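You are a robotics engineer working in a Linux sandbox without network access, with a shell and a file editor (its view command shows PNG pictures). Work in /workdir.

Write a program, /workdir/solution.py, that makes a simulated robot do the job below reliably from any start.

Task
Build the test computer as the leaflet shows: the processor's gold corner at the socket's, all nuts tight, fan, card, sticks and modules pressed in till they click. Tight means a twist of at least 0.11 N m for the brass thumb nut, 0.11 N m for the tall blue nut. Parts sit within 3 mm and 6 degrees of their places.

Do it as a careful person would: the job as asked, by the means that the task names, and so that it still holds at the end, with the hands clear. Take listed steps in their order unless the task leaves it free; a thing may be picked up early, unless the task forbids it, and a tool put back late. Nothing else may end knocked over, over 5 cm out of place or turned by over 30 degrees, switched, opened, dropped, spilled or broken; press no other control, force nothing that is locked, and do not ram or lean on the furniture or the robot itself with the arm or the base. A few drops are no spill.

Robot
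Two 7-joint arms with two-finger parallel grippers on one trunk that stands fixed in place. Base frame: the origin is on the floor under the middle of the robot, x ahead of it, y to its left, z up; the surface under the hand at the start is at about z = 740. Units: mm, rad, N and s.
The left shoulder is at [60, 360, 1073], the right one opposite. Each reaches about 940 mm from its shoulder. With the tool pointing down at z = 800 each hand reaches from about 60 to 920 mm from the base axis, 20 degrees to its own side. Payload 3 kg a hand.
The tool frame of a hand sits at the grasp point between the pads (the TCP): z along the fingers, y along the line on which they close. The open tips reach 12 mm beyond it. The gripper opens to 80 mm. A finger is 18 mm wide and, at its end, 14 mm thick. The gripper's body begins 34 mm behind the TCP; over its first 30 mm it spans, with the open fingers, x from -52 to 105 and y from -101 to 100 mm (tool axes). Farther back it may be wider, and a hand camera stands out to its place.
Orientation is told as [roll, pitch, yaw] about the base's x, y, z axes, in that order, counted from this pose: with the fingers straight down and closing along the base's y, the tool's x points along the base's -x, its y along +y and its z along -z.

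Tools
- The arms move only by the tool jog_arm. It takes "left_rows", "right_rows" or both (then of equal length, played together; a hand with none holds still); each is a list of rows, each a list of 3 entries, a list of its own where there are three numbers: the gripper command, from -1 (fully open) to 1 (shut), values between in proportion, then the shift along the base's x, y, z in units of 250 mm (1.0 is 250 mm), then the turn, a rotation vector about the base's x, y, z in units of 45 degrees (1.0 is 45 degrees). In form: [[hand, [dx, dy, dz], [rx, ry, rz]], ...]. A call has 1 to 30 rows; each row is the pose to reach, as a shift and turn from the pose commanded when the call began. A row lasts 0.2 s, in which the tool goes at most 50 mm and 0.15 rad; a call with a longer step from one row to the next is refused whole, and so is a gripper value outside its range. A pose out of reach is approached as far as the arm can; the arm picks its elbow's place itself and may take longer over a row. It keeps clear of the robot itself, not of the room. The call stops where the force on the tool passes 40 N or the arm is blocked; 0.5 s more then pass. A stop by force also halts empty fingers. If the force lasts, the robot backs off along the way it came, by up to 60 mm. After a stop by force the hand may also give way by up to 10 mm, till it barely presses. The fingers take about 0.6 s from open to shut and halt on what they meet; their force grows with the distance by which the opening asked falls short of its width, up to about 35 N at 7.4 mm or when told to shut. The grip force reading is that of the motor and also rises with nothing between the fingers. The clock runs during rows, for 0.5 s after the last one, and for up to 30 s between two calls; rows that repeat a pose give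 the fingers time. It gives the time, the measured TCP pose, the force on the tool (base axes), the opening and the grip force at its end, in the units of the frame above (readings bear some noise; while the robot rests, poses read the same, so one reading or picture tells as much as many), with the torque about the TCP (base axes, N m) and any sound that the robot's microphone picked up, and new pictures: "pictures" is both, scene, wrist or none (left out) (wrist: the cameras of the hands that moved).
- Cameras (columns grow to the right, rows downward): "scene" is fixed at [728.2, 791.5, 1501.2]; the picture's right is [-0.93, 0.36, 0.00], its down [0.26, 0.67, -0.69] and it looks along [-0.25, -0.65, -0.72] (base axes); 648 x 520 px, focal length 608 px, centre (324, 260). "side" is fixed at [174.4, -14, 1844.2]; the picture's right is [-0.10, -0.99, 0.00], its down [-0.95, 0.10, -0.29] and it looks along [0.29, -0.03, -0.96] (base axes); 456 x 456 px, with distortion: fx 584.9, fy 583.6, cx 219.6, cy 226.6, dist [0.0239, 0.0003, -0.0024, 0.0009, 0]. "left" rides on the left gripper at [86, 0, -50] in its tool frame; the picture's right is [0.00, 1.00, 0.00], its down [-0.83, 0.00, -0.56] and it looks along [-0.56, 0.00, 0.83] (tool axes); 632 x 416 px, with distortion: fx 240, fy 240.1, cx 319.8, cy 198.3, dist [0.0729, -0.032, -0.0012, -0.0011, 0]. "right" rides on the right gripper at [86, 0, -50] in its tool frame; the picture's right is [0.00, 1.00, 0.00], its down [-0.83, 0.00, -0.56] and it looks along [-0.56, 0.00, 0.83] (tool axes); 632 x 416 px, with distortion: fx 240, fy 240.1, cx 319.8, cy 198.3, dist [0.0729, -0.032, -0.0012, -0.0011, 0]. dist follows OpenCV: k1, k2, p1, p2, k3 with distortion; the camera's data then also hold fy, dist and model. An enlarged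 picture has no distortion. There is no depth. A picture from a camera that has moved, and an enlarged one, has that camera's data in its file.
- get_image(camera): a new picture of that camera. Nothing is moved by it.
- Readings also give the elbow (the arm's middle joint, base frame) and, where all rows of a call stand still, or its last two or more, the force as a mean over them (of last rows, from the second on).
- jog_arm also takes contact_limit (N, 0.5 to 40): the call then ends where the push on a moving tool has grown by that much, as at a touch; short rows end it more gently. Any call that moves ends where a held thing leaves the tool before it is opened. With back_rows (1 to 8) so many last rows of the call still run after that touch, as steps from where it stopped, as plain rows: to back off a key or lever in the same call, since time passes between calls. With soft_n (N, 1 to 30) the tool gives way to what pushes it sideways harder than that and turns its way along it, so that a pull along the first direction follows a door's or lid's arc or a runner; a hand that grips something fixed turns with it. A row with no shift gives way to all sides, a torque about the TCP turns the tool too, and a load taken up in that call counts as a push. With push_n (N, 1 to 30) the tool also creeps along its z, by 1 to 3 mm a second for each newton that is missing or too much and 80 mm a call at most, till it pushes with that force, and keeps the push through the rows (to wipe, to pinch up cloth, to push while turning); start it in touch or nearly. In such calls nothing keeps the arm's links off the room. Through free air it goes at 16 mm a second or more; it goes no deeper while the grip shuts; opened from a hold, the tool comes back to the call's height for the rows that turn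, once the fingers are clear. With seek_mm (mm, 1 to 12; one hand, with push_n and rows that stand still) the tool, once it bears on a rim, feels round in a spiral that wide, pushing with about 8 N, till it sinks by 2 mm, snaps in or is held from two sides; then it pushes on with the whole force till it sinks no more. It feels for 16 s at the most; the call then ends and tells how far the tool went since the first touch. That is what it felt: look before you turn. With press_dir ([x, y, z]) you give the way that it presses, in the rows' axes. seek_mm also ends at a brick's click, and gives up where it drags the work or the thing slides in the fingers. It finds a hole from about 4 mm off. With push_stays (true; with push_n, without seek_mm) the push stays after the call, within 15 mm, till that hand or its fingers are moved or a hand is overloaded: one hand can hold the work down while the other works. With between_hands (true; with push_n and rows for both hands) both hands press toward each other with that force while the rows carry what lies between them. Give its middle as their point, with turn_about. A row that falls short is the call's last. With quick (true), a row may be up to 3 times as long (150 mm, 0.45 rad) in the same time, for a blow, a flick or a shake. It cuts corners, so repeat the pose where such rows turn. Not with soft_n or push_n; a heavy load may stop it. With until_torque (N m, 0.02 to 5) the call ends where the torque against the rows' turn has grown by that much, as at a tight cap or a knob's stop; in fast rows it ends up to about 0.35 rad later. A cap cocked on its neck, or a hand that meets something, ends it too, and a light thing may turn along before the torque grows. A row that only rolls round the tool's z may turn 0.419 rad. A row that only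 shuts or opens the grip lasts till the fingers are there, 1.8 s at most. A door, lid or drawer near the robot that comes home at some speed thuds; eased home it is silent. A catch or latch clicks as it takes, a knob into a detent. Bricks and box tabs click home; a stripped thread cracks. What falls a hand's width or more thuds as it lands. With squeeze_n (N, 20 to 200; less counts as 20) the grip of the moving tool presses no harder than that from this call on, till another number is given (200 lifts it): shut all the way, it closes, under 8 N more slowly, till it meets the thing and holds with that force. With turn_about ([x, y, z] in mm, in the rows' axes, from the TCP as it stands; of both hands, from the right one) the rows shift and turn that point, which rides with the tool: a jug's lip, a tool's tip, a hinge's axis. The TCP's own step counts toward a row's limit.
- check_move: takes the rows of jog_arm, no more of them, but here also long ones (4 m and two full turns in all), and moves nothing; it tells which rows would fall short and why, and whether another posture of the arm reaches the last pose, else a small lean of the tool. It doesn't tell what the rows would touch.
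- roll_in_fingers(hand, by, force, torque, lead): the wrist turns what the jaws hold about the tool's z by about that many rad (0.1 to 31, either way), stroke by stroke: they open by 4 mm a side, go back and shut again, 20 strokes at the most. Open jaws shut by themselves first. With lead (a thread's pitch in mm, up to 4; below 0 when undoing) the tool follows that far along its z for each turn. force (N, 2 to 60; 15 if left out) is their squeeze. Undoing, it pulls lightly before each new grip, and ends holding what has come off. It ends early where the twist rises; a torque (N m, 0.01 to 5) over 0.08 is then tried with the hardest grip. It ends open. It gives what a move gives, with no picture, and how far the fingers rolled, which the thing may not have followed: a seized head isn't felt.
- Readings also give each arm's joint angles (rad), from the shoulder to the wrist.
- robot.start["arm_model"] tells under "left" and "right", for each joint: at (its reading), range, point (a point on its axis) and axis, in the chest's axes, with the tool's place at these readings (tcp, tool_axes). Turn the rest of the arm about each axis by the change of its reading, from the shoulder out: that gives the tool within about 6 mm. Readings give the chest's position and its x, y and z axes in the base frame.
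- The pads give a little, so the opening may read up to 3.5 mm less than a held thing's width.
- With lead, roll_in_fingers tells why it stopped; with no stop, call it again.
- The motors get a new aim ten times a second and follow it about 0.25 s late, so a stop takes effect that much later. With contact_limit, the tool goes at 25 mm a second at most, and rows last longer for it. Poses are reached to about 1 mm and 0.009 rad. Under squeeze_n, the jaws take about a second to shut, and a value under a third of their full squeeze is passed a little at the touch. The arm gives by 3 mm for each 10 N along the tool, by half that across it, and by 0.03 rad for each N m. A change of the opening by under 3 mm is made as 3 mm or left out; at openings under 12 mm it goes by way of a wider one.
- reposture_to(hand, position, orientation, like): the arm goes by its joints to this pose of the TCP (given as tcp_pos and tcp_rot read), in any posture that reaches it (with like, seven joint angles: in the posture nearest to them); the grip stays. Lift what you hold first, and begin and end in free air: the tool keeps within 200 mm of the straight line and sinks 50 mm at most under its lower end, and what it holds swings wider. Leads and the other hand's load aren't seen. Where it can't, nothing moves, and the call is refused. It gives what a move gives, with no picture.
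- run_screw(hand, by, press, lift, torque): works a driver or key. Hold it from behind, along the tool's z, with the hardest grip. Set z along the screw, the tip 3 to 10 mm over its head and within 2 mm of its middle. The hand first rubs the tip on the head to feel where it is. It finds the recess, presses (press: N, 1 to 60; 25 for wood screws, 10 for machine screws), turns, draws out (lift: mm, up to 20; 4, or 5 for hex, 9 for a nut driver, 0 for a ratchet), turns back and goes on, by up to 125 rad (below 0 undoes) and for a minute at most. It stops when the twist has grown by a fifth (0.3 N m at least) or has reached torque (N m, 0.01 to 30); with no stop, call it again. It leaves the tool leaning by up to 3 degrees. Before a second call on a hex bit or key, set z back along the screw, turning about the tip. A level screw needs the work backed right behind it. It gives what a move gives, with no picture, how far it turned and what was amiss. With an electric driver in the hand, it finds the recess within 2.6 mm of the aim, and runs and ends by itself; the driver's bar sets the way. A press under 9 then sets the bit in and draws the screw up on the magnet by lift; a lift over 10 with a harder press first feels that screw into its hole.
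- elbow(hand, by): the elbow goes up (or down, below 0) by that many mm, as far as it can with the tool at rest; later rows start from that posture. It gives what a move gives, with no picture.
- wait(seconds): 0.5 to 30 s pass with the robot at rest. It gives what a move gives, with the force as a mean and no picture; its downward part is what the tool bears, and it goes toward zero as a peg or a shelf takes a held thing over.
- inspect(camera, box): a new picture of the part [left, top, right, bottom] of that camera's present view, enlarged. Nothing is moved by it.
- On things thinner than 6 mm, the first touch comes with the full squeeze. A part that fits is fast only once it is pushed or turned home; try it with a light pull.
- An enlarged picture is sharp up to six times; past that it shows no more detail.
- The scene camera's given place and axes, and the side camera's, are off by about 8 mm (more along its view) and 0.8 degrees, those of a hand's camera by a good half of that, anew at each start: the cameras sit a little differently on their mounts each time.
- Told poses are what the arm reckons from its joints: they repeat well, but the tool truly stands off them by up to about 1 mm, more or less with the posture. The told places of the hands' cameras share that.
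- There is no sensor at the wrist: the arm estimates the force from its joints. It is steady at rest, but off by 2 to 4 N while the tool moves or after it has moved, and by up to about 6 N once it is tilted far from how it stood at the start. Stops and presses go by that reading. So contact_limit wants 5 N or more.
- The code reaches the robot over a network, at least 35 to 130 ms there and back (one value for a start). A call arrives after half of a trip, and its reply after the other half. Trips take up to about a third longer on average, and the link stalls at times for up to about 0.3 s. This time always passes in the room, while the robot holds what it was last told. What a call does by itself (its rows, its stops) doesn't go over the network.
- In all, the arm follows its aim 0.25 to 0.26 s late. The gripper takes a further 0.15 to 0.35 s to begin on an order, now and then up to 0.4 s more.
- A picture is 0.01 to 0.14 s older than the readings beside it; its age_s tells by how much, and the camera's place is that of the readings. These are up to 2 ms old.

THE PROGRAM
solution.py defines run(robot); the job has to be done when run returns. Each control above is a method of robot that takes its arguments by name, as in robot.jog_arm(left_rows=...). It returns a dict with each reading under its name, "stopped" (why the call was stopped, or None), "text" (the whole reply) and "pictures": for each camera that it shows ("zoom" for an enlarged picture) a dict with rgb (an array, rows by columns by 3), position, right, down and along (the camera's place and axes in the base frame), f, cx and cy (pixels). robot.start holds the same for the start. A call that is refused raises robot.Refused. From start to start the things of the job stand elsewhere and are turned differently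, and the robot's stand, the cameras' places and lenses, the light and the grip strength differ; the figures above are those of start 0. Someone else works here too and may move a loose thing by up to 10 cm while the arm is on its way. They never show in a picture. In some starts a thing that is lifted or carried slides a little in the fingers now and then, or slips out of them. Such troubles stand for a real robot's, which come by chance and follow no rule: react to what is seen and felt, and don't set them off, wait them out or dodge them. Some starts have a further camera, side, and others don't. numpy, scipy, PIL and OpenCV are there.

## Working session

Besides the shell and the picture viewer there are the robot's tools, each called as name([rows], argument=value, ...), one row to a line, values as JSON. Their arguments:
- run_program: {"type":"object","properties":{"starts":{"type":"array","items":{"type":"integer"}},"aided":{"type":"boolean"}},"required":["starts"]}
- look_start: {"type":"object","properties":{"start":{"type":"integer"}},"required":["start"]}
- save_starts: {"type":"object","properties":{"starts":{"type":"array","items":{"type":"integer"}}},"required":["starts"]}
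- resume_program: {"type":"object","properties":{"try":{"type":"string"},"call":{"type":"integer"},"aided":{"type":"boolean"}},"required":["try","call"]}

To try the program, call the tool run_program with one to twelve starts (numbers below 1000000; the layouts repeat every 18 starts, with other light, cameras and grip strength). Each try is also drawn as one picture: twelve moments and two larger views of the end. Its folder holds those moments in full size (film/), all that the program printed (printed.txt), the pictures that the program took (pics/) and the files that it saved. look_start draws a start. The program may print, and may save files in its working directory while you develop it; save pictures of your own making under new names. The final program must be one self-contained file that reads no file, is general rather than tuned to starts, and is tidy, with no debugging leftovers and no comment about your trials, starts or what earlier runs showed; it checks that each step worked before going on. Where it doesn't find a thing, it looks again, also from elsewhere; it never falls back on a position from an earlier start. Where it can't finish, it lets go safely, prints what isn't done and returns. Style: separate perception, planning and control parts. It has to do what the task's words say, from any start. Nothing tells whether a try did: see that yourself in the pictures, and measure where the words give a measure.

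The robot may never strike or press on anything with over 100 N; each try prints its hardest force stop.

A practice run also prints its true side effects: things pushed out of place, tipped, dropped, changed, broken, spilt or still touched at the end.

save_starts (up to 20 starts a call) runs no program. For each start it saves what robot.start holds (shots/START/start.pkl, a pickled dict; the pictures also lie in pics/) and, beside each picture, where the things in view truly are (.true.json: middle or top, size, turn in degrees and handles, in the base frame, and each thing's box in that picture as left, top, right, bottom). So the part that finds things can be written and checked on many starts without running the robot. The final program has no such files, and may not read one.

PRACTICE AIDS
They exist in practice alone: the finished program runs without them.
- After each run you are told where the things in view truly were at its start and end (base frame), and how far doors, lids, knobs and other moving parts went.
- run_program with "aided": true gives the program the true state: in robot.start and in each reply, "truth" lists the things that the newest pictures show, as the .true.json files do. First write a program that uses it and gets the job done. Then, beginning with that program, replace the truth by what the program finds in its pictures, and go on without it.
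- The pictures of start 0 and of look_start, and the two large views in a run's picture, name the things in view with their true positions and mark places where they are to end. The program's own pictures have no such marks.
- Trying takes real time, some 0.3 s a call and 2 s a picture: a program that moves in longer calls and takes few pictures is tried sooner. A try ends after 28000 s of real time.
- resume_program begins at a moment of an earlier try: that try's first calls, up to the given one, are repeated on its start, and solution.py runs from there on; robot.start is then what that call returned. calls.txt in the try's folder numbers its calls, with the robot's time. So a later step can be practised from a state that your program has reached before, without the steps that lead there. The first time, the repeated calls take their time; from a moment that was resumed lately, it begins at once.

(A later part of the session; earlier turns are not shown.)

```bash
cd /workdir; cat src/36_scene.py src/40_arm.py src/42_clear.py
```

```text
# ---------------------------------------------------------------------------
# Perception: what is where
# ---------------------------------------------------------------------------

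# A spot to look at, as long as fewer parts of a kind are known than the count.
Lead = namedtuple('Lead', 'kind spot count')


class Thing:
    """One part. Once it is on the build it has a place, and once it is fast there it is done.

    A doubtful part may lean on something; looked at from several sides, it may turn out to be askew.
    """

    def __init__(self, kind, pose, doubtful=False):
        self.kind, self.pose, self.doubtful, self.askew = kind, pose, doubtful, False
        self.place, self.done, self.misfits = None, False, 0

    @property
    def middle(self):
        return carry(self.pose, self.kind.middle)


def unblocked(view):
    """The pixels that the view's own hand and its load leave free."""
    return ~cover(view, [solid for solids, pose in view.blockers for solid in moved(solids, pose)], 2)


class Scene:
    """The bench with its fixtures, the parts on it and which of its spots have been seen."""

    def __init__(self, tray):
        self.tray = tray
        self.things = []
        self.leads, self.upset = [], set()
        self.supports = moved([*TRAY.solids, PEDESTAL, *BOARD_REST], tray)
        self.leaflet = LEAFLET.moved(tray)
        self.screens = moved([LEAFLET, *HOLDERS], tray)
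        self.fixtures = self.supports + self.screens + moved(NEXT_BENCH, tray)
        self.corner = tray @ shift(BENCH_X[1], BENCH_Y[0])
        self.top = box(BENCH_X, BENCH_Y, (0, 40)).moved(tray)
        self.ground = box(BENCH_X + np.array([8, -8]), BENCH_Y + np.array([8, -8]), (0, 1)).moved(tray)
        spots = carry(tray, [(x, y, 8) for x in np.arange(BENCH_X[0] + 10, BENCH_X[1], 15)
                             for y in np.arange(BENCH_Y[0] + 10, BENCH_Y[1], 15)])
        self.spots = spots[self.leaflet.distance(spots) > 10]
        self.seen = np.zeros(len(self.spots), bool)

    def of(self, kind):
        return [thing for thing in self.things if thing.kind is kind]

    def loose(self, kind=None):
        return [thing for thing in self.things if thing.place is None and kind in (None, thing.kind)]

    def expect(self, kind, spot):
        """Note that one more part of a kind should lie about this spot."""
        self.leads.append(Lead(kind, spot, len(self.of(kind)) + 1))

    def lose(self, thing):
        self.things.remove(thing)
        self.upset.add(thing.kind)
        self.expect(thing.kind, thing.middle)

    def at(self, place):
        return next((thing for thing in self.things if thing.place is place), None)

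    @property
    def base(self):
        """The part that the others are put on: the frame, and later the mainboard."""
        return self.at(BOARD_PLACE) or self.at(FRAME_PLACE)

    def pose_of(self, place):
        return self.base.pose @ inverse(self.base.place.pose) @ place.pose

    def move_build(self, base_pose):
        change = base_pose @ inverse(self.base.pose)
        for thing in self.things:
            if thing.place is not None:
                thing.pose = change @ thing.pose

    def blockers(self, but=()):
        """What can hide something, as a View takes it."""
        return [(thing.kind.bodies, thing.pose) for thing in self.things if thing not in but] + [
            (self.screens, np.eye(4))]

    def support(self, place, kind):
        """The height on which a part of this kind would rest at a place."""
        if kind in (BOARD, FRAME):
            return TABLE + 10 * (kind is BOARD)
        solids = self.supports + [BOARD.bodies[0].moved(board.pose) for board in self.of(BOARD) if board.place]
        return max([TABLE] + [solid.corners[:, 2].max() for solid in solids
                              if solid.distance(np.r_[place[:2], solid.middle[2]]) < 0])

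    def settled(self, kind, pose):
        """The nearest pose in which a part rests flat on what is under it."""
        rest = min(kind.rests, key=lambda rest: abs(rest[2, 2] - pose[2, 2]) if kind.round else -rest[2, :3] @ pose[2, :3])
        axis = int(np.argmin(np.abs(rest[2, :3]) + (0.3, 0.3, 0)))
        level = turn(z=heading(pose[:, axis]) - heading(rest[:, axis])) @ rest
        middle = carry(pose, kind.middle)
        return shift(*(middle - carry(level, kind.middle))[:2], self.support(middle, kind)) @ level

    def propped(self, kind, pose):
        """Whether a pose has a part lie partly inside a fixture, so that in truth it must lean on that."""
        skin = carry(pose, kind.skin)
        held = kind is BOARD or (kind in KEYED and pose[2, 2] > 0.9)
        return not held and any(solid.distance(skin).min() < -1.5 for solid in self.supports + self.screens)

    def covered_by(self, board):
        """The spots not yet seen where the mainboard may hide a part."""
        local = carry(inverse(board.pose), self.spots) * (1, 1, 0)
        beside = BOARD_REST[0].moved(self.tray).distance(self.spots - 6 * UP) > 4
        return self.spots[~self.seen & beside & (BOARD.bodies[0].distance(local) < 1)]

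    def traces(self, view, kind):
        """The spots where a view shows colours of a kind that no known part accounts for."""
        return [view.on_level(pixel, self.support(view.on_level(pixel, TABLE + 25), kind) + 8)
                for pixel, _ in blobs(view, kind, self.unexplained(view, kind) & unblocked(view) & cover(view, [self.ground]))]

    def unexplained(self, view, kind, but=None):
        """The pixels on the bench where no known part accounts for a colour of this kind."""
        known = [solid.moved(thing.pose) for thing in self.things for solid in thing.kind.solids
                 if thing is not but and any(tint == solid.tint or tint not in HUES for tint in kind.tints)]
        return (cover(view, [self.top]) & ~cover(view, [self.leaflet], 2)
                & ~cover(view, known, 1.5 * view.focal / (view.eye[2] - TABLE) + 1))

    def in_sight(self, view, thing):
        """The share of a part that the view should show."""
        points = carry(thing.pose, thing.kind.skin[::max(1, len(thing.kind.skin) // 60)])
        others = view.behind(self.blockers([thing]))
        return np.mean(view.inside(view.project(points), 2) & ~others.hidden(points))

    def take_in(self, view, closer):
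        """Forget the loose parts that a view no longer shows, and add those that it newly shows."""
        for thing in self.loose():
            if self.in_sight(view, thing) > 0.9 and colour_score(view, thing.kind, thing.pose) < 0.12:
                self.things.remove(thing)
        for kind in KINDS:
            self.add_found(view, closer, kind)
        self.seen |= self.shown(view, self.spots)

    def add_found(self, view, closer, kind):
        def usable(picture):
            return self.unexplained(picture, kind) & ~cover(picture, moved(*view.blockers[0]), 2)

        candidates = search(view, lambda points: closer(points).behind(self.blockers()), kind, usable, self.support,
                            cover(view, [self.ground]))
        while len(self.of(kind)) < kind.count:
            merit, pose = next(candidates, (None, None))
            if merit is None:
                break
            if merit > (THIN_FOUND if kind in KEYED else FOUND):
                self.things.append(Thing(kind, pose, kind in self.upset or self.propped(kind, pose)))
                self.things[-1].place = FRAME_PLACE if kind is FRAME else None

    def shown(self, view, points):
        """Which points a view shows, near enough to make out a small part."""
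        depth = (points - view.eye) @ view.camera[:3, 2]
        steep = (view.eye[2] - points[:, 2]) > 0.68 * np.linalg.norm(points - view.eye, axis=1)
        clear = view.inside(view.project(points), 12) & steep & (depth < view.focal / 0.55)
        clear[clear] = ~view.behind(self.blockers()).hidden(points[clear], 4)
        return clear


def find_tray(view, closer):
    """The parts tray's pose, which tells where the bench's fixtures are; None if it is not shown."""
    found = search(view, closer, TRAY, unblocked, lambda place, kind: TABLE)
    return next((pose for merit, pose in found if merit > FOUND), None)
# ---------------------------------------------------------------------------
# Planning: the arm's joints and the tool's way
# ---------------------------------------------------------------------------

WRIST = 207.0


class Arm:
    """One arm's kinematics, from the model that the robot gives."""

    def __init__(self, start, side):
        model = start['arm_model'][side]
        chest = np.array(start['chest position'], float)
        self.sign = 1 if side == 'left' else -1
        self.rest = np.array(model['at'], float)
        self.limits = np.array(model['range'], float)
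        self.points = np.array(model['point'], float) + chest
        self.axes = unit(model['axis'])
        self.tool = shift(*(model['tcp'] + chest))
        self.tool[:3, :3] = Rotation.from_matrix(np.array(model['tool_axes']).T).as_matrix()
        self.strains = {}

    def forward(self, joints):
        """The tool's pose, and each joint's point and axis."""
        turns = Rotation.from_rotvec(self.axes * (joints - self.rest)[:, None]).as_matrix()
        rotation, offset = np.eye(3), np.zeros(3)
        points, axes = np.empty((7, 3)), np.empty((7, 3))
        for k in range(7):
            points[k], axes[k] = rotation @ self.points[k] + offset, rotation @ self.axes[k]
            rotation = rotation @ turns[k]
            offset = points[k] - rotation @ self.points[k]
        pose = shift(*offset)
        pose[:3, :3] = rotation
        return pose @ self.tool, points, axes

    def spare(self, joints):
        return np.minimum(joints - self.limits[:, 0], self.limits[:, 1] - joints)

    def reach(self, joints, target, rounds=3, upright=0.0):
        """The nearest joints that put the tool at the target, kept off their limits.

        upright draws the elbow upward, or else into line with a wrist that is nearly straight.
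        """
        joints = np.array(joints, float)
        for _ in range(rounds):
            pose, points, axes = self.forward(joints)
            error = np.r_[(target[:3, 3] - pose[:3, 3]) / 400, np.radians(turn_between(pose, target))]
            rates = np.hstack([np.cross(axes, pose[:3, 3] - points) / 400, axes]).T
            wish, free = np.zeros(7), np.ones(7)
            wish[[2, 4]] = -upright * joints[[2, 4]] * (1, 2.5 * ramp(joints[5], 0.9, 0.4))
            for _ in range(2):
                used = rates * free
                step = wish * free + used.T @ np.linalg.solve(used @ used.T + 1e-4 * np.eye(6), error - used @ wish)
                stuck = self.spare(joints + step) < np.minimum(0.15, self.spare(joints))
                if not stuck.any():
                    break
                free[stuck] = 0
            joints += step / max(1.0, np.abs(step).max() / 0.4)
        return joints

    def wrist(self, pose):
        """The way from the shoulder to the wrist."""
        return pose[:3, 3] - WRIST * pose[:3, 2] - self.points[0]

    def twist(self, pose):
        """About how far a pose turns the last joint from the middle of its range."""
        return wrap(heading(pose[:3, 1]) - 90 - heading(self.wrist(pose)) + 45 * self.sign)

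    def yaw_and_lean(self, pose):
        """An orientation as a yaw within the wrist's range, then a lean as a rotation vector."""
        lean = aligning(-UP, pose[:3, 2])
        yaw = heading((inverse(lean) @ pose @ DOWNWARD)[:3, 0])
        middle = heading(self.wrist(pose)) - 45 * self.sign
        return middle + wrap(yaw - middle), turn_between(np.eye(4), lean)

    def levelled(self, pose):
        """The pose without its lean, and turned no further than the wrist has to spare."""
        twist = self.twist(pose)
        return tool_pose(pose[:3, 3], self.yaw_and_lean(pose)[0] - twist + np.clip(twist, -70, 70))

    def may_reach(self, pose):
        return length(self.wrist(pose)) < 800 and self.sign * pose[1, 3] > -260 and abs(self.twist(pose)) < 152

    def posture(self, pose):
        """The joints for a pose, come to from the tool pointing down with the elbow up."""
        yaw, lean = self.yaw_and_lean(pose)
        wrist = self.wrist(pose)
        bearing = heading(wrist)
        joints = np.array([-self.sign * np.radians(bearing), 0.3, 0, 1.8, 0, 1.0, self.sign * np.radians(yaw - bearing)])
        for share in np.linspace(0, 1, 2 + int(length(lean) / 15))[length(lean) < 1:]:
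            stage = shift(*self.points[0] + wrist) @ turn(*share * lean) @ turn(z=yaw) @ DOWNWARD @ shift(z=WRIST)
            joints = self.reach(joints, stage, rounds=4, upright=0.3)
        return self.reach(joints, pose, rounds=4)

    def strain(self, pose):
        """How awkward a pose is for the arm, from 0 up and infinite out of reach; and the elbow's y."""
        key = tuple(np.round(np.r_[pose[:3, 3] / 8, pose[:3, 1] * 20, pose[:3, 2] * 20]))
        if key not in self.strains:
            joints = self.posture(pose)
            tool, points, _ = self.forward(joints)
            spare = self.spare(joints).min()
            reached = length(tool[:3, 3] - pose[:3, 3]) < 1 and spare > 0.16 and joints[3] > 0.75
            cost = (12 * max(0.0, 0.45 - spare) + 8 * max(0.0, 1.2 - joints[3]) + 2 * abs(joints[2])
                    + 4 * max(0.0, 0.5 - abs(joints[5])) * (1 + abs(joints[4])))
            self.strains[key] = cost if reached else np.inf, points[3, 1]
        return self.strains[key]

    def follow(self, joints, stops):
        """The joints all along a move through some stops, as the arm's own control would take them."""
        track = [np.array(joints, float)]
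        for start, end in zip(stops, stops[1:]):
            for pose in self.way(start, end, 25, 6):
                track.append(self.reach(track[-1], pose, rounds=2))
        return np.array(track)

    def way(self, start, end, step=40.0, twist=7.0):
        """Poses from start to end, in a straight line and turning the way that the wrist can."""
        (yaw, lean), (last_yaw, last_lean) = self.yaw_and_lean(start), self.yaw_and_lean(end)
        travel = end[:3, 3] - start[:3, 3]
        swing = np.hypot(last_yaw - yaw, length(last_lean - lean))
        count = max(1, int(np.ceil(max(length(travel) / step, swing / twist))))
        return [shift(*(start[:3, 3] + share * travel)) @ turn(*(lean + share * (last_lean - lean)))
                @ turn(z=yaw + share * (last_yaw - yaw)) @ DOWNWARD for share in np.arange(1, count + 1) / count]


# ---------------------------------------------------------------------------
# Planning: room for the hand
# ---------------------------------------------------------------------------

# Sideways margins in mm, and what it costs to make do with each.
CROWDING = {11: 0.0, 7: 0.7, 4: 2.0, 2: 6.0, 1: 14.0}


@functools.cache
def body_skin():
    points = np.vstack([solid.skin(2.0 if solid.corners[:, 2].max() > -45 else 5.0) for solid in HAND_BODY])
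    return points[(points[:, 2] > -46) | (np.arange(len(points)) % 4 == 0)]


@functools.cache
def finger_skin(*widths):
    return np.vstack([solid.skin(2.0) for width in widths for solid in finger_solids(width)])


class Relief:
    """The height of whatever stands on the bench, as a map with cells of 1 mm, and the corner of its walls."""

    def __init__(self, corner, solids, heights=np.full((740, 1400), TABLE, np.float32)):
        self.from_corner, self.origin = inverse(corner), corner[:2, 3] - (705, 40)
        self.heights = heights.copy()
        for solid in solids:
            self.add(solid)
        self.grown = [self.heights]

    def add(self, solid):
        low = np.clip(np.floor(solid.corners.min(0)[:2] - self.origin), 0, self.heights.shape).astype(int)
        high = np.clip(np.ceil(solid.corners.max(0)[:2] - self.origin) + 1, 0, self.heights.shape).astype(int)
        x, y = np.arange(low[0], high[0])[:, None] + self.origin[0], np.arange(low[1], high[1]) + self.origin[1]
        top, bottom = np.inf, -np.inf
        for normal, level in zip(solid.normals, solid.levels):
            plane = (level - normal[0] * x - normal[1] * y) / (normal[2] or 1e-9)
            top, bottom = (np.minimum(top, plane), bottom) if normal[2] >= 0 else (top, np.maximum(bottom, plane))
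        part = self.heights[low[0]:high[0], low[1]:high[1]]
        part[:] = np.where(top >= bottom, np.maximum(part, top), part)

    def cells(self, points):
        cells = np.clip(np.round(points[..., :2] - self.origin).astype(int), 0, np.array(self.heights.shape) - 1)
        return cells[..., 0], cells[..., 1]

    def headroom(self, points, margin):
        """How far the points could sink, if all that stands there were wider by the margin."""
        while len(self.grown) <= margin:
            shape = cv2.MORPH_RECT if len(self.grown) % 5 in (1, 3) else cv2.MORPH_CROSS
            self.grown.append(cv2.dilate(self.grown[-1], cv2.getStructuringElement(shape, (3, 3))))
        return float((points[:, 2] - self.grown[margin][self.cells(points)]).min())

    def wall_room(self, points):
        local = carry(self.from_corner, points)
        return min(-local[:, 0].max(), local[:, 1].min())

    def sinking(self, tool, fingers, margin=1):
        """How far the hand could sink from a pose and still keep this margin."""
        room = self.headroom(carry(tool, fingers), margin) - 0.5
        if room < -20:
            return room
        body = carry(tool, body_skin())
        if self.wall_room(body) < 5 + margin:
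            return -np.inf
        return min(room, self.headroom(body, margin + 1) - 0.4 * margin - 0.8)

    def crowding(self, tool, fingers):
        """What the lack of room about the hand costs; infinite where the hand would touch."""
        if self.sinking(tool, fingers) < 0:
            return np.inf
        return next(cost for margin, cost in CROWDING.items() if self.sinking(tool, fingers, margin) >= 0)
```

```bash
cd /workdir; cat src/44_plan.py
```

```text
# ---------------------------------------------------------------------------
# Planning: holds, transfers, routes and viewpoints
# ---------------------------------------------------------------------------

MOST_LEAN = 52.0
LOOK_BACK = 65.0
EASY = 24.0
ELBOW_ROOM = 115.0
HANDS_APART = 14.0

Stance = namedtuple('Stance', 'cost side tool part', defaults=(None, None, None))
Transfer = namedtuple('Transfer', 'cost thing hold pick put place handover', defaults=(None,) * 6)
Handover = namedtuple('Handover', 'cost hold part', defaults=(None, None))
Sweep = namedtuple('Sweep', 'cost side hold first last', defaults=(None,) * 4)
Passage = namedtuple('Passage', 'stops posture onward', defaults=(None, ()))
NO_STANCE, NO_TRANSFER = Stance(np.inf), Transfer(np.inf)


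def cheapest(options, default):
    return min(options, key=lambda option: option.cost, default=default)


def lean_of(tools):
    return np.degrees(np.arccos(np.clip(-tools[..., 2, 2], -1, 1)))


def lean_cost(tools):
    return np.where(lean_of(tools) <= MOST_LEAN, (lean_of(tools) / 15) ** 2, np.inf)[()]


class Hold:
    """A way to hold a part: tool is the tool's pose in the part's axes."""

    def __init__(self, kind, pinch, tool, cost):
        self.kind, self.pinch, self.tool, self.cost = kind, pinch, tool, cost
        self.opening, self.release = (min(OPEN, pinch.width + play) for play in pinch.plays)

    @property
    def fingers(self):
        return finger_skin(self.pinch.width, max(self.opening, self.release))

    def clears(self, other):
        """Whether two hands can have this hold and another on one part."""
        points = carry(inverse(other.tool) @ self.tool, np.vstack([body_skin()[::3], self.fingers[::3]]))
        return all(solid.distance(points).min() > HANDS_APART for solid in HAND_BODY + finger_solids(other.opening + 10))

    def fits(self):
        """Whether the hand keeps off the rest of the part."""
        skin = carry(inverse(self.tool), self.kind.skin)
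        return (all(solid.distance(skin).min() > 4 for solid in HAND_BODY)
                and all(solid.distance(skin).min() > 0 for solid in finger_solids(self.opening)))


@functools.cache
def holds_of(kind):
    holds = []
    for rank, pinch in enumerate(kind.pinches):
        offsets = [(0.0, short) for short in np.linspace(0, pinch.slack, 1 + int(np.ceil(pinch.slack / 1.5)))]
        corners = [(aside, offsets[-1][1]) for aside in (-5.5, -3, 3, 5.5) if pinch.slack > 7]
        for sign, pitch in itertools.product((1, -1), range(-180, 180, 4)):
            across = turn(x=90 * sign) if pinch.axis[2] else turn(z=heading(sign * pinch.axis) - 90)
            tool = shift(*pinch.spot) @ across @ tool_pose((0, 0, 0), 0, pitch)
            holds += [Hold(kind, pinch, tool @ shift(aside, 0, -short), min(rank, 1) + pinch.risk + 0.2 * short + 0.5 * abs(aside))
                      for aside, short in offsets + corners * int(abs(wrap(pitch, 90)) > 20)]
    return holds, np.array([hold.tool for hold in holds]), np.array([hold.cost for hold in holds])


def holds_for(kind, *poses):
    """The holds that serve a part in all of these poses, with their costs, the best first."""
    holds, tools, costs = holds_of(kind)
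    costs = costs + sum(lean_cost(pose @ tools) for pose in poses)
    return [(costs[index], holds[index]) for index in np.argsort(costs, kind='stable') if costs[index] < np.inf]


def alike(kind, pose):
    """The poses that a part could just as well be said to have."""
    if abs(pose[2, 2]) > 0.9:
        return [pose @ turn(z=yaw) for yaw in kind.turns]
    return [pose, pose @ shift(z=SPACER_HEIGHT) @ turn(x=180)] if kind is SPACER else [pose]


def rough_holds(thing):
    """Yields holds from above on a part as it lies, whichever way that is."""
    kind, to_part = thing.kind, inverse(thing.pose)
    for yaw, along in itertools.product(range(0, 180, 10), (0, -1, 1)):
        frame = shift(*thing.middle) @ turn(z=yaw)
        skin = carry(inverse(frame) @ thing.pose, kind.skin)
        x = along * max(5.0, 0.45 * skin[:, 0].max())
        between = skin[np.abs(skin[:, 0] - x) < 10]
        low, high = between.min(0), between.max(0)
        flanks = [between[np.abs(between[:, 1] - y) < 1.5] for y in (low[1], high[1])]
        skew = max(0.0, max(flank[:, 0].min() for flank in flanks) - min(flank[:, 0].max() for flank in flanks))
        shallowest = max(low[2] + 1, min(flank[:, 2].max() for flank in flanks) - 2.5)
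        spot = frame @ shift(x, (low[1] + high[1]) / 2, shallowest + FINGER_TIP)
        pinch = Pinch((to_part @ spot)[:3, 3], round(high[1] - low[1]), (to_part @ frame)[:3, 1], 0, (8, 14))
        for deeper, half, pitch in itertools.product((6, 3, 0) * (pinch.width < OPEN - 8), (0, 180), range(-45, 46, 15)):
            tool = tool_pose((0, 0, 0), half, pitch)
            corner = min(carry(tool, [(-9, 0, FINGER_TIP), (9, 0, FINGER_TIP)]), key=lambda point: point[2])
            tool = shift(-corner[0] * min(1, abs(pitch) / 45), 0, -FINGER_TIP - deeper - corner[2]) @ tool
            cost = pinch.width / 10 + 2 * abs(along) + skew + (6 - deeper) * (0.4 + abs(pitch) / 15)
            yield Hold(kind, pinch, to_part @ spot @ tool, cost)


def righting(hold):
    """The cost and the pose in which to lay down a part in a rough hold: upright, as far as may be and if it can stand."""
    kind, options = hold.kind, []
    for pitch in range(-52, 53, 4):
        tool = tool_pose((0, 0, 0), 0, pitch)
        pose = placed(tool @ inverse(hold.tool), (0, 0, 0))
        options.append((lean_cost(tool) + (kind not in KEYED) * angle_between(pose[:3, 2], UP) / 2.5, pose))
    cost, pose = min(options, key=first)
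    return cost, pose @ shift(*-kind.middle)


def lookout(tool):
    """From where the hand's camera has a good view of what the tool is to reach."""
    return shift(z=LOOK_BACK) @ tool


class Setting:
    """The bench without the parts to be moved, and with any places filled: where could a hand stand?"""

    def __init__(self, planner, without, filled):
        self.planner, self.scene, self.arms = planner, planner.scene, planner.arms
        parts = [(thing.kind, thing.pose) for thing in self.scene.things if thing not in without]
        parts += [(place.kind, self.scene.pose_of(place)) for place in filled]
        solids = [solid.moved(pose) for kind, pose in parts for solid in kind.bodies]
        self.relief = Relief(self.scene.corner, solids, planner.fixed.heights)
        self.stances = {}

    def tool_cost(self, side, tool, fingers, limit=np.inf):
        """What speaks against a pose, its lean apart; not worked out beyond the limit."""
        arm = self.arms[side]
        if not arm.may_reach(tool):
            return np.inf
        cost = (arm.twist(tool) / 110) ** 2 + (max(0.0, -arm.sign * tool[1, 3] - 60) / 70) ** 2
        cost += self.planner.shunning(side, tool)
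        for term in (lambda: self.relief.crowding(tool, fingers), lambda: self.planner.strain(side, tool)):
            cost = cost + term() if cost < limit else np.inf
        return cost

    def stance(self, side, hold, poses):
        """The best way for a hand to have this hold on a part in one of these poses."""
        key = side, hold, poses[0].tobytes()
        if key not in self.stances:
            arm, best = self.arms[side], NO_STANCE
            for pose in sorted(poses, key=lambda pose: abs(arm.twist(pose @ hold.tool))):
                tool = pose @ hold.tool
                cost = self.tool_cost(side, tool, hold.fingers, best.cost)
                if cost < best.cost and self.planner.strain(side, lookout(tool)) < np.inf:
                    best = Stance(cost, side, tool, pose)
            self.stances[key] = best
        return self.stances[key]

    def transfer(self, thing, start, goal, place=None, limit=np.inf):
        """The best way to take a part at one pose and to let it go at another."""
        starts, goals = alike(thing.kind, start), alike(thing.kind, goal)
        best = Transfer(limit)
        for (cost, hold), side in itertools.product(holds_for(thing.kind, start, goal), self.arms):
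            cost += 0.5 * (side != self.planner.busy_side)
            if cost < best.cost and hold.fits:
                put = self.stance(side, hold, goals)
                pick = self.stance(side, hold, starts) if cost + put.cost < best.cost else NO_STANCE
                if cost + pick.cost + put.cost < best.cost:
                    best = Transfer(cost + pick.cost + put.cost, thing, hold, pick, put, place)
        return best if best.thing else NO_TRANSFER

    def sides_for(self, kind, pose, *others, limit=np.inf):
        """The hands that could have a part in this pose, with a hold that would serve other poses too."""
        poses, holds = alike(kind, pose), holds_for(kind, pose, *others)
        return [side for side in self.arms if any(
            hold.fits and cost + self.stance(side, hold, poses).cost < limit for cost, hold in holds if cost < limit)]

    def gaps(self):
        """For each cell, the distance to the nearest that is not known to be bare bench."""
        bare = np.zeros(self.relief.heights.shape, np.uint8)
        bare[self.relief.cells(self.scene.spots[self.scene.seen])] = 1
        bare = cv2.dilate(bare, np.ones((17, 17), np.uint8)) & (self.relief.heights < TABLE + 0.5)
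        return cv2.distanceTransform(bare, cv2.DIST_L2, 5)

    def board_rest_poses(self, board):
        """Yields the other poses that the mainboard could take on its rest, without covering a known part."""
        others = np.array([thing.middle for thing in self.scene.things if thing is not board])
        for x, y, yaw in itertools.product((-36, 0, 36), (-40, 0, 40), (0, 180)):
            pose = self.scene.tray @ ON_BOARD_REST @ shift(x, y) @ turn(z=yaw)
            if (length((pose - board.pose)[:2, 3]) > 20 and self.relief.headroom(carry(pose, BOARD.skin), 4) > -0.5
                    and BOARD.bodies[0].distance(carry(inverse(pose), others) * (1, 1, 0)).min() > 14):
                yield pose

    def free_poses(self, thing, wish, rests):
        """Yields poses on the bare bench that a part could take, the best first.

        wish gives a spot's cost; rests are the ways to lie there, each with a cost.
        """
        kind, spots = thing.kind, self.scene.spots[self.scene.seen]
        wishes = [wish(spot) for spot in spots]
        options = [(4 + wish(pose[:3, 3]), pose) for pose in self.board_rest_poses(thing)] if kind is BOARD else []
        for change, rest in rests:
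            for yaw in range(0, 360 // len(kind.turns) if abs(rest[2, 2]) > 0.999 else 360, 30):
                pose = turn(z=yaw) @ rest
                outline = carry(pose, kind.skin[::len(kind.skin) // 500 + 1])
                gaps = self.gaps[self.relief.cells(spots[:, None] + outline)].min(1)
                options += [(change + max(0.0, 60 - gap) / 8 + cost, shift(*spot[:2], TABLE) @ pose)
                            for spot, gap, cost in zip(spots, gaps, wishes) if gap > 6]
        chosen = {}
        for _, pose in sorted(options, key=first):
            near = chosen.setdefault(pose[:3, :3].tobytes(), [])
            if all(length(other - pose[:2, 3]) > 50 for other in near):
                near.append(pose[:2, 3])
                yield pose

    def laying(self, thing, side, hold, orientation):
        """Where a hand can lay down what it holds, in one orientation but for its yaw and in reach of both arms."""
        def wish(spot):
            return length(spot - thing.middle) / 200 + sum(
                max(0.0, length(spot[:2] - arm.points[0, :2]) - 660) / 20 for arm in self.arms.values())

        rest = thing.kind.resting(orientation)
        rest = shift(z=max(0.0, 1 - carry(rest @ hold.tool, hold.fingers)[:, 2].min())) @ rest
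        poses = itertools.islice(self.free_poses(thing, wish, [(0, rest)]), 120)
        stances = (self.stance(side, hold, alike(thing.kind, pose) if pose[2, 2] > 0.999 else [pose]) for pose in poses)
        return cheapest((stance._replace(cost=stance.cost + 0.05 * rank) for rank, stance in enumerate(stances)), NO_STANCE)

    def salvage(self, thing):
        """A transfer that takes a part out of a cramped or askew pose by any hold, to a free spot."""
        options = [(hold.cost + lean_cost(thing.pose @ hold.tool), hold) for hold in rough_holds(thing)]
        options = [(cost + righting(hold)[0], hold) for cost, hold in options
                   if self.relief.headroom(carry(thing.pose @ hold.tool, hold.fingers), 1) > 0.5]
        best, layings = NO_TRANSFER, 0
        for (cost, hold), side in itertools.product(sorted(options, key=first), self.arms):
            pick = self.stance(side, hold, [thing.pose]) if cost + 3 < best.cost and layings < 6 else NO_STANCE
            if cost + pick.cost + 3 < best.cost and hold.fits:
                put, layings = self.laying(thing, side, hold, righting(hold)[1]), layings + 1
                best = cheapest([best, Transfer(cost + pick.cost + put.cost, thing, hold, pick, put)], best)
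        return best

    def takings(self, kind, pose):
        """The costs, holds and stances with which either hand could have a part, leaning but little."""
        found = {}
        for (cost, hold), side in itertools.product(holds_for(kind, pose), self.arms):
            key = side, hold.pinch, hold.tool[:3, :3].tobytes()
            if key not in found and lean_of(pose @ hold.tool) < 25 and hold.fits:
                stance = self.stance(side, hold, [pose])
                if stance.side:
                    found[key] = cost + stance.cost, hold, stance
        return list(found.values())

    def meeting(self, side, giving, taking):
        """The best pose in the air for a part that passes from the hand on this side to the other."""
        ways = np.array([giving.tool[:3, 2], taking.tool[:3, 2]])
        left, up = self.arms[side].sign * unit(ways[1] - ways[0]), -unit(ways.sum(0))
        level = np.eye(4)
        level[:3, :3] = np.cross(left, up), left, up
        options = []
        for x, yaw, roll in itertools.product((460, 560), (0, -25, 25), (0, -12, 12)):
            part = shift(x, 0, TABLE + 240) @ turn(z=yaw) @ turn(x=roll) @ level @ shift(*-giving.kind.middle)
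            costs = [self.tool_cost(each, part @ hold.tool, hold.fingers)
                     for each in self.arms for hold in [giving if each == side else taking]]
            options.append(Handover(sum(costs) + (abs(yaw) + abs(roll)) / 20, taking, part))
        return cheapest(options, None)

    def passing(self, thing, goal, place):
        """A transfer in which one hand takes a part as it lies and the other one brings it to its goal."""
        pairs = itertools.product(self.takings(thing.kind, thing.pose), self.takings(thing.kind, goal))
        best = NO_TRANSFER
        for (cost, giving, pick), (more, taking, put) in sorted(pairs, key=lambda pair: pair[0][0] + pair[1][0]):
            across = angle_between(giving.tool[:3, 2], taking.tool[:3, 2]) > 60
            if cost + more + 6 < best.cost and pick.side != put.side and across and giving.clears(taking):
                handover = self.meeting(pick.side, giving, taking)
                best = cheapest([best, Transfer(cost + more + handover.cost, thing, giving, pick, put, place, handover)], best)
        return best

    def detour(self, thing, goal, wish, later=None):
        """A transfer to a free spot from which the part can go on to its goal, if it has one.

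        later is the setting in which it will go on, where that is not this one.
        """
        kind, later = thing.kind, later or self
        takers = self.sides_for(kind, thing.pose)
        givers = takers if goal is None else later.sides_for(kind, goal, thing.pose) or later.sides_for(kind, goal)

        def cost_of(spot):
            return wish(spot) + sum(min(max(0.0, length(spot[:2] - self.arms[side].points[0, :2]) - 620) / 15
                                        for side in sides) for sides in (takers, givers))

        rests = [(0 if rest[2, 2] > 0.9 else 1 + angle_between(rest[2, :3], thing.pose[2, :3]) / 10, rest)
                 for rest in kind.rests if abs(rest[2, 2]) < 0.9 or kind not in KEYED]
        found = []
        for rank, pose in enumerate(itertools.islice(later.free_poses(thing, cost_of, rests), 600 * bool(takers and givers))):
            limit = cheapest(found, NO_TRANSFER).cost - 0.03 * rank
            second = Transfer(0.0) if goal is None else later.transfer(thing, pose, goal, limit=limit)
            first = self.transfer(thing, thing.pose, pose, limit=limit - second.cost) if second.cost < limit else second
            if first.thing:
                found.append(first._replace(cost=first.cost + second.cost + 0.03 * rank))
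            if found and 0.03 * rank > 0.1 * found[-1].cost:
                break
        return cheapest(found, NO_TRANSFER)

    def sweep(self, nut):
        """The widest turn that a hand can give a nut on its stud, in yaws of the tool."""
        seat, best = shift(*self.scene.pose_of(nut.place)[:3, 3] - UP), Sweep(np.inf)
        for (base, hold), (side, arm) in itertools.product(holds_for(nut.kind, seat), self.arms.items()):
            base += lean_of(hold.tool) / 2 + (side != self.planner.busy_side)
            if base + 5 < best.cost and hold.tool[1, 1] > 0.5 and lean_of(hold.tool) < 17:
                yaws = heading(arm.wrist(seat @ hold.tool)) - 45 * arm.sign + np.arange(150, -151, -10)
                costs = [self.tool_cost(side, seat @ turn(z=yaw) @ hold.tool, hold.fingers) for yaw in yaws]
                for first, last in itertools.combinations(range(len(yaws)), 2):
                    span = yaws[first] - yaws[last]
                    cost = base + max(costs[first:last + 1]) + 900 / span
                    if 35 < span < 185 and cost < best.cost:
                        best = Sweep(cost, side, hold, yaws[first], yaws[last])
        return best

    def best_tool(self, options, fingers):
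        """The best of some poses, each with a cost of its own, for either hand."""
        best = NO_STANCE
        for (cost, tool), side in itertools.product(sorted(options, key=lambda option: option[0]), self.arms):
            cost += 0.5 * (side != self.planner.busy_side)
            cost += self.tool_cost(side, tool, fingers, best.cost - cost)
            best = Stance(cost, side, tool) if cost < best.cost else best
        return best

    def crowning(self, thing):
        """How shut fingers can bear on a part in its place."""
        spot, yaw = thing.kind.crown
        seat = self.scene.pose_of(thing.place)
        tools = [seat @ tool_pose(spot, yaw + half, pitch) @ shift(z=-FINGER_TIP)
                 for half in (0, 180) for pitch in range(-20, 21, 5)]
        return self.best_tool([(lean_cost(tool), tool) for tool in tools], finger_skin(0.0))

    def vantage(self, target, distance, yaw=0.0, pitch=22.0):
        """From where a hand's camera looks at a point, as nearly as may be with this yaw and pitch."""
        options = []
        for swing, tip, farther in itertools.product(range(-180, 180, 30), (-30, -20, -10, 0, 10), (0, 60)):
            camera = tool_pose((0, 0, 0), yaw + swing, pitch + tip) @ CAMERA_MOUNT
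            tool = tool_pose(target - (distance + farther) * camera[:3, 2] - camera[:3, 3], yaw + swing, pitch + tip)
            options.append((abs(swing) / 12 + abs(tip) / 4 + farther / 8, tool))
        return self.best_tool(options, finger_skin(OPEN))

    def route(self, side, start, end, points):
        """The stops of a move: up as far as the points on the tool need it, across and down.

        It may bend away from the leaflet and the walls.
        """
        routes, (x, y) = [], self.scene.tray[:2, 3]
        for rear, right in itertools.product((np.inf, x - 30), (-np.inf, y - 60)):
            bends = [placed(pose, (min(pose[0, 3], rear), max(pose[1, 3], right), pose[2, 3]))
                     for pose in (start, end) if pose[0, 3] > rear or pose[1, 3] < right]
            if bends or not routes:
                routes.append(self.route_through(side, [start, *bends, end], points))
        return min(routes, key=lambda route: route[0])[1]

    def route_through(self, side, corners, points):
        """The cost and the stops of a route that passes over these poses."""
        start, end = corners[0], corners[-1]
        poses = [start] + [pose for leg in zip(corners, corners[1:]) for pose in self.arms[side].way(*leg, 15)]
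        shapes = [carry(pose, points) for pose in poses]
        floor = TABLE + 70 * (length((end - start)[:2, 3]) > 120)
        level = max(pose[2, 3] + max(18 - self.relief.headroom(shape, 11), floor - shape[:, 2].min())
                    for pose, shape in zip(poses, shapes))
        rooms = [self.relief.wall_room(shape) for shape in shapes]
        squeeze = max(0.0, min(25, rooms[0], rooms[-1]) - min(rooms))
        stops = [at_height(pose, max(level, pose[2, 3])) for pose in corners]
        stops = stops[:1] * 2 * int(level > start[2, 3]) + stops[1:] + [stops[-1], end] * int(level > end[2, 3])
        return level + 30 * len(corners) + 30 * squeeze, [start] + stops

    def passage(self, side, joints, start, end, points, loaded):
        """A route. Where the arm would fare badly on it, or its posture has drifted, it leads to a
        roomy spot first, where the arm takes a fresh posture, and onward from there."""
        arm, rate = self.arms[side], functools.partial(self.planner.roughness, side)
        stops, posture = self.route(side, start, end, points), arm.posture(end)
        roughness, ending = rate(joints, stops)
        drifted = abs(ending[2]) > abs(posture[2]) + (1.2 if loaded else 0.6)
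        near = length((end - start)[:2, 3]) < 40 and length(turn_between(start, end)) < 15
        if near or (roughness < 1 and not drifted):
            return Passage(stops)
        hub = min(self.scene.tray[0, 3] - 30, 600), -30 + 130 * arm.sign, 1010
        inward = [self.route(side, start, placed(pose, hub), points) for pose in (arm.levelled(start), start)]
        inward = min(inward, key=lambda stops: max(0.9, rate(joints, stops)[0]))
        onward = [self.route(side, placed(pose, hub), end, points) for pose in (arm.levelled(end), end)]
        postures = [arm.posture(onward[0][0]), rate(posture, onward[1][::-1])[1]]
        rates = [max(0.9, rate(*option)[0]) for option in zip(postures, onward)]
        if max(rate(joints, inward)[0], min(rates)) > max(1.0, roughness):
            return Passage(stops)
        return Passage(inward, postures[np.argmin(rates)], onward[np.argmin(rates)])


class Planner:
    """Chooses the next transfer, and remembers the poses that did not work out."""

    def __init__(self, scene, arms):
        self.scene, self.arms = scene, arms
        self.fixed = Relief(scene.corner, scene.fixtures)
        self.busy_side = 'right'
        self.shunned = []

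    def setting(self, *without, filled=()):
        return Setting(self, without, filled)

    def elbow_cost(self, elbow_y):
        room = elbow_y - self.scene.tray[1, 3] - BENCH_Y[0]
        return max(0.0, 170 - room) / 10 if room > ELBOW_ROOM else np.inf

    def strain(self, side, tool):
        cost, elbow_y = self.arms[side].strain(tool)
        return cost + self.elbow_cost(elbow_y)

    def roughness(self, side, joints, stops):
        """How badly the arm would fare on a move, where below 1 is well; and its joints at the end."""
        arm = self.arms[side]
        track = arm.follow(joints, stops)
        frames = [arm.forward(joints) for joints in track]
        spare = arm.spare(track).min(0)
        faults = [(0.45 - spare[[0, 1, 2, 4]].min()) / 0.1, (0.3 - spare.min()) / 0.12,
                  np.abs(np.diff(track, axis=0)).max() / 0.35, length((frames[-1][0] - stops[-1])[:3, 3]) / 3,
                  min(self.elbow_cost(min(frame[1][3, 1] for frame in frames)) / 4.5, 9.0)]
        return max(faults), track[-1]

    def shunning(self, side, tool):
        return 6.0 * sum(side == other.side and length((tool - other.tool)[:3, 3]) < 15
                         and np.abs(tool - other.tool)[:3, :3].max() < 0.3 for other in self.shunned)

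    def goal(self, place):
        """The pose in which a part may be let go at the latest."""
        return shift(z=place.inside - 2) @ self.scene.pose_of(place)

    def transfers(self, places):
        """Yields what could be done next for these places, the most direct first; not each is a transfer."""
        things = self.scene.loose(places[0].kind)
        yield self.forestalling() if BOARD_PLACE in places else NO_TRANSFER
        yield self.delivery(places)
        for thing in things:
            upset = thing.kind is not BOARD and (thing.askew or thing.pose[2, 2] < 0.9)
            yield self.setting(thing).salvage(thing) if upset else NO_TRANSFER
            yield self.clearing(thing)
            yield self.setting(thing).salvage(thing) if not upset and thing.kind is not BOARD else NO_TRANSFER

    def delivery(self, places):
        """The transfer of a loose part to one of these places, or else one that leads up to it."""
        place = max(places, key=lambda place: min(length(self.goal(place)[:3, 3] - arm.points[0])
                                                  for arm in self.arms.values()))
        goal = self.goal(place)
        settings = {thing: self.setting(thing) for thing in self.scene.loose(place.kind) if not thing.askew}
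        best = NO_TRANSFER
        for thing, setting in settings.items():
            best = cheapest([best, setting.transfer(thing, thing.pose, goal, place, best.cost)], best)
        for thing, setting in settings.items() if best.cost > 36 else ():
            if place.kind in HANDED_OVER:
                best = best if best.thing else setting.passing(thing, goal, place)
            else:
                relay = setting.detour(thing, goal, lambda spot: (length(spot - thing.middle) + length(spot - goal[:3, 3])) / 200)
                best = cheapest([best, relay._replace(cost=relay.cost + 14)], best)
        return best

    def forestalling(self):
        """A transfer that moves a part which the growing build would put out of reach."""
        for number, places in enumerate(STEPS):
            filled = [place for earlier in STEPS[:number] for place in earlier if not self.scene.at(place)]
            for thing in self.scene.loose(places[0].kind) if BOARD_PLACE in filled else ():
                later = self.setting(thing, *self.scene.of(BOARD), filled=filled)
                if not later.sides_for(thing.kind, thing.pose, limit=EASY):
                    now = self.setting(thing)
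                    transfer = now.detour(thing, self.goal(places[0]), lambda spot: length(spot - thing.middle) / 200,
                                          self.setting(thing, filled=filled))
                    if transfer.thing and transfer.pick.cost < EASY / 2:
                        return transfer
        return NO_TRANSFER

    def clearing(self, thing):
        """A transfer that takes a neighbour out of the way to a part."""
        others = [other for other in self.scene.loose() if other is not thing
                  and length(other.middle - thing.middle) < 125 + other.kind.radius]
        others.sort(key=lambda other: (not self.setting(thing, other).sides_for(thing.kind, thing.pose),
                                       length(other.middle - thing.middle) - other.kind.radius))
        transfers = (self.removal(other, thing.middle) for other in others
                     if other.kind not in KEYED or abs(other.pose[2, 2]) < 0.9)
        return next((transfer for transfer in transfers if transfer.thing), NO_TRANSFER)

    def removal(self, thing, avoided):
        """A transfer that takes a part well away from a point."""
        clear = 150 + thing.kind.radius
        return self.setting(thing).detour(
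            thing, None, lambda spot: max(0.0, clear - length(spot - avoided)) / 12 + length(spot - thing.middle) / 200)
```

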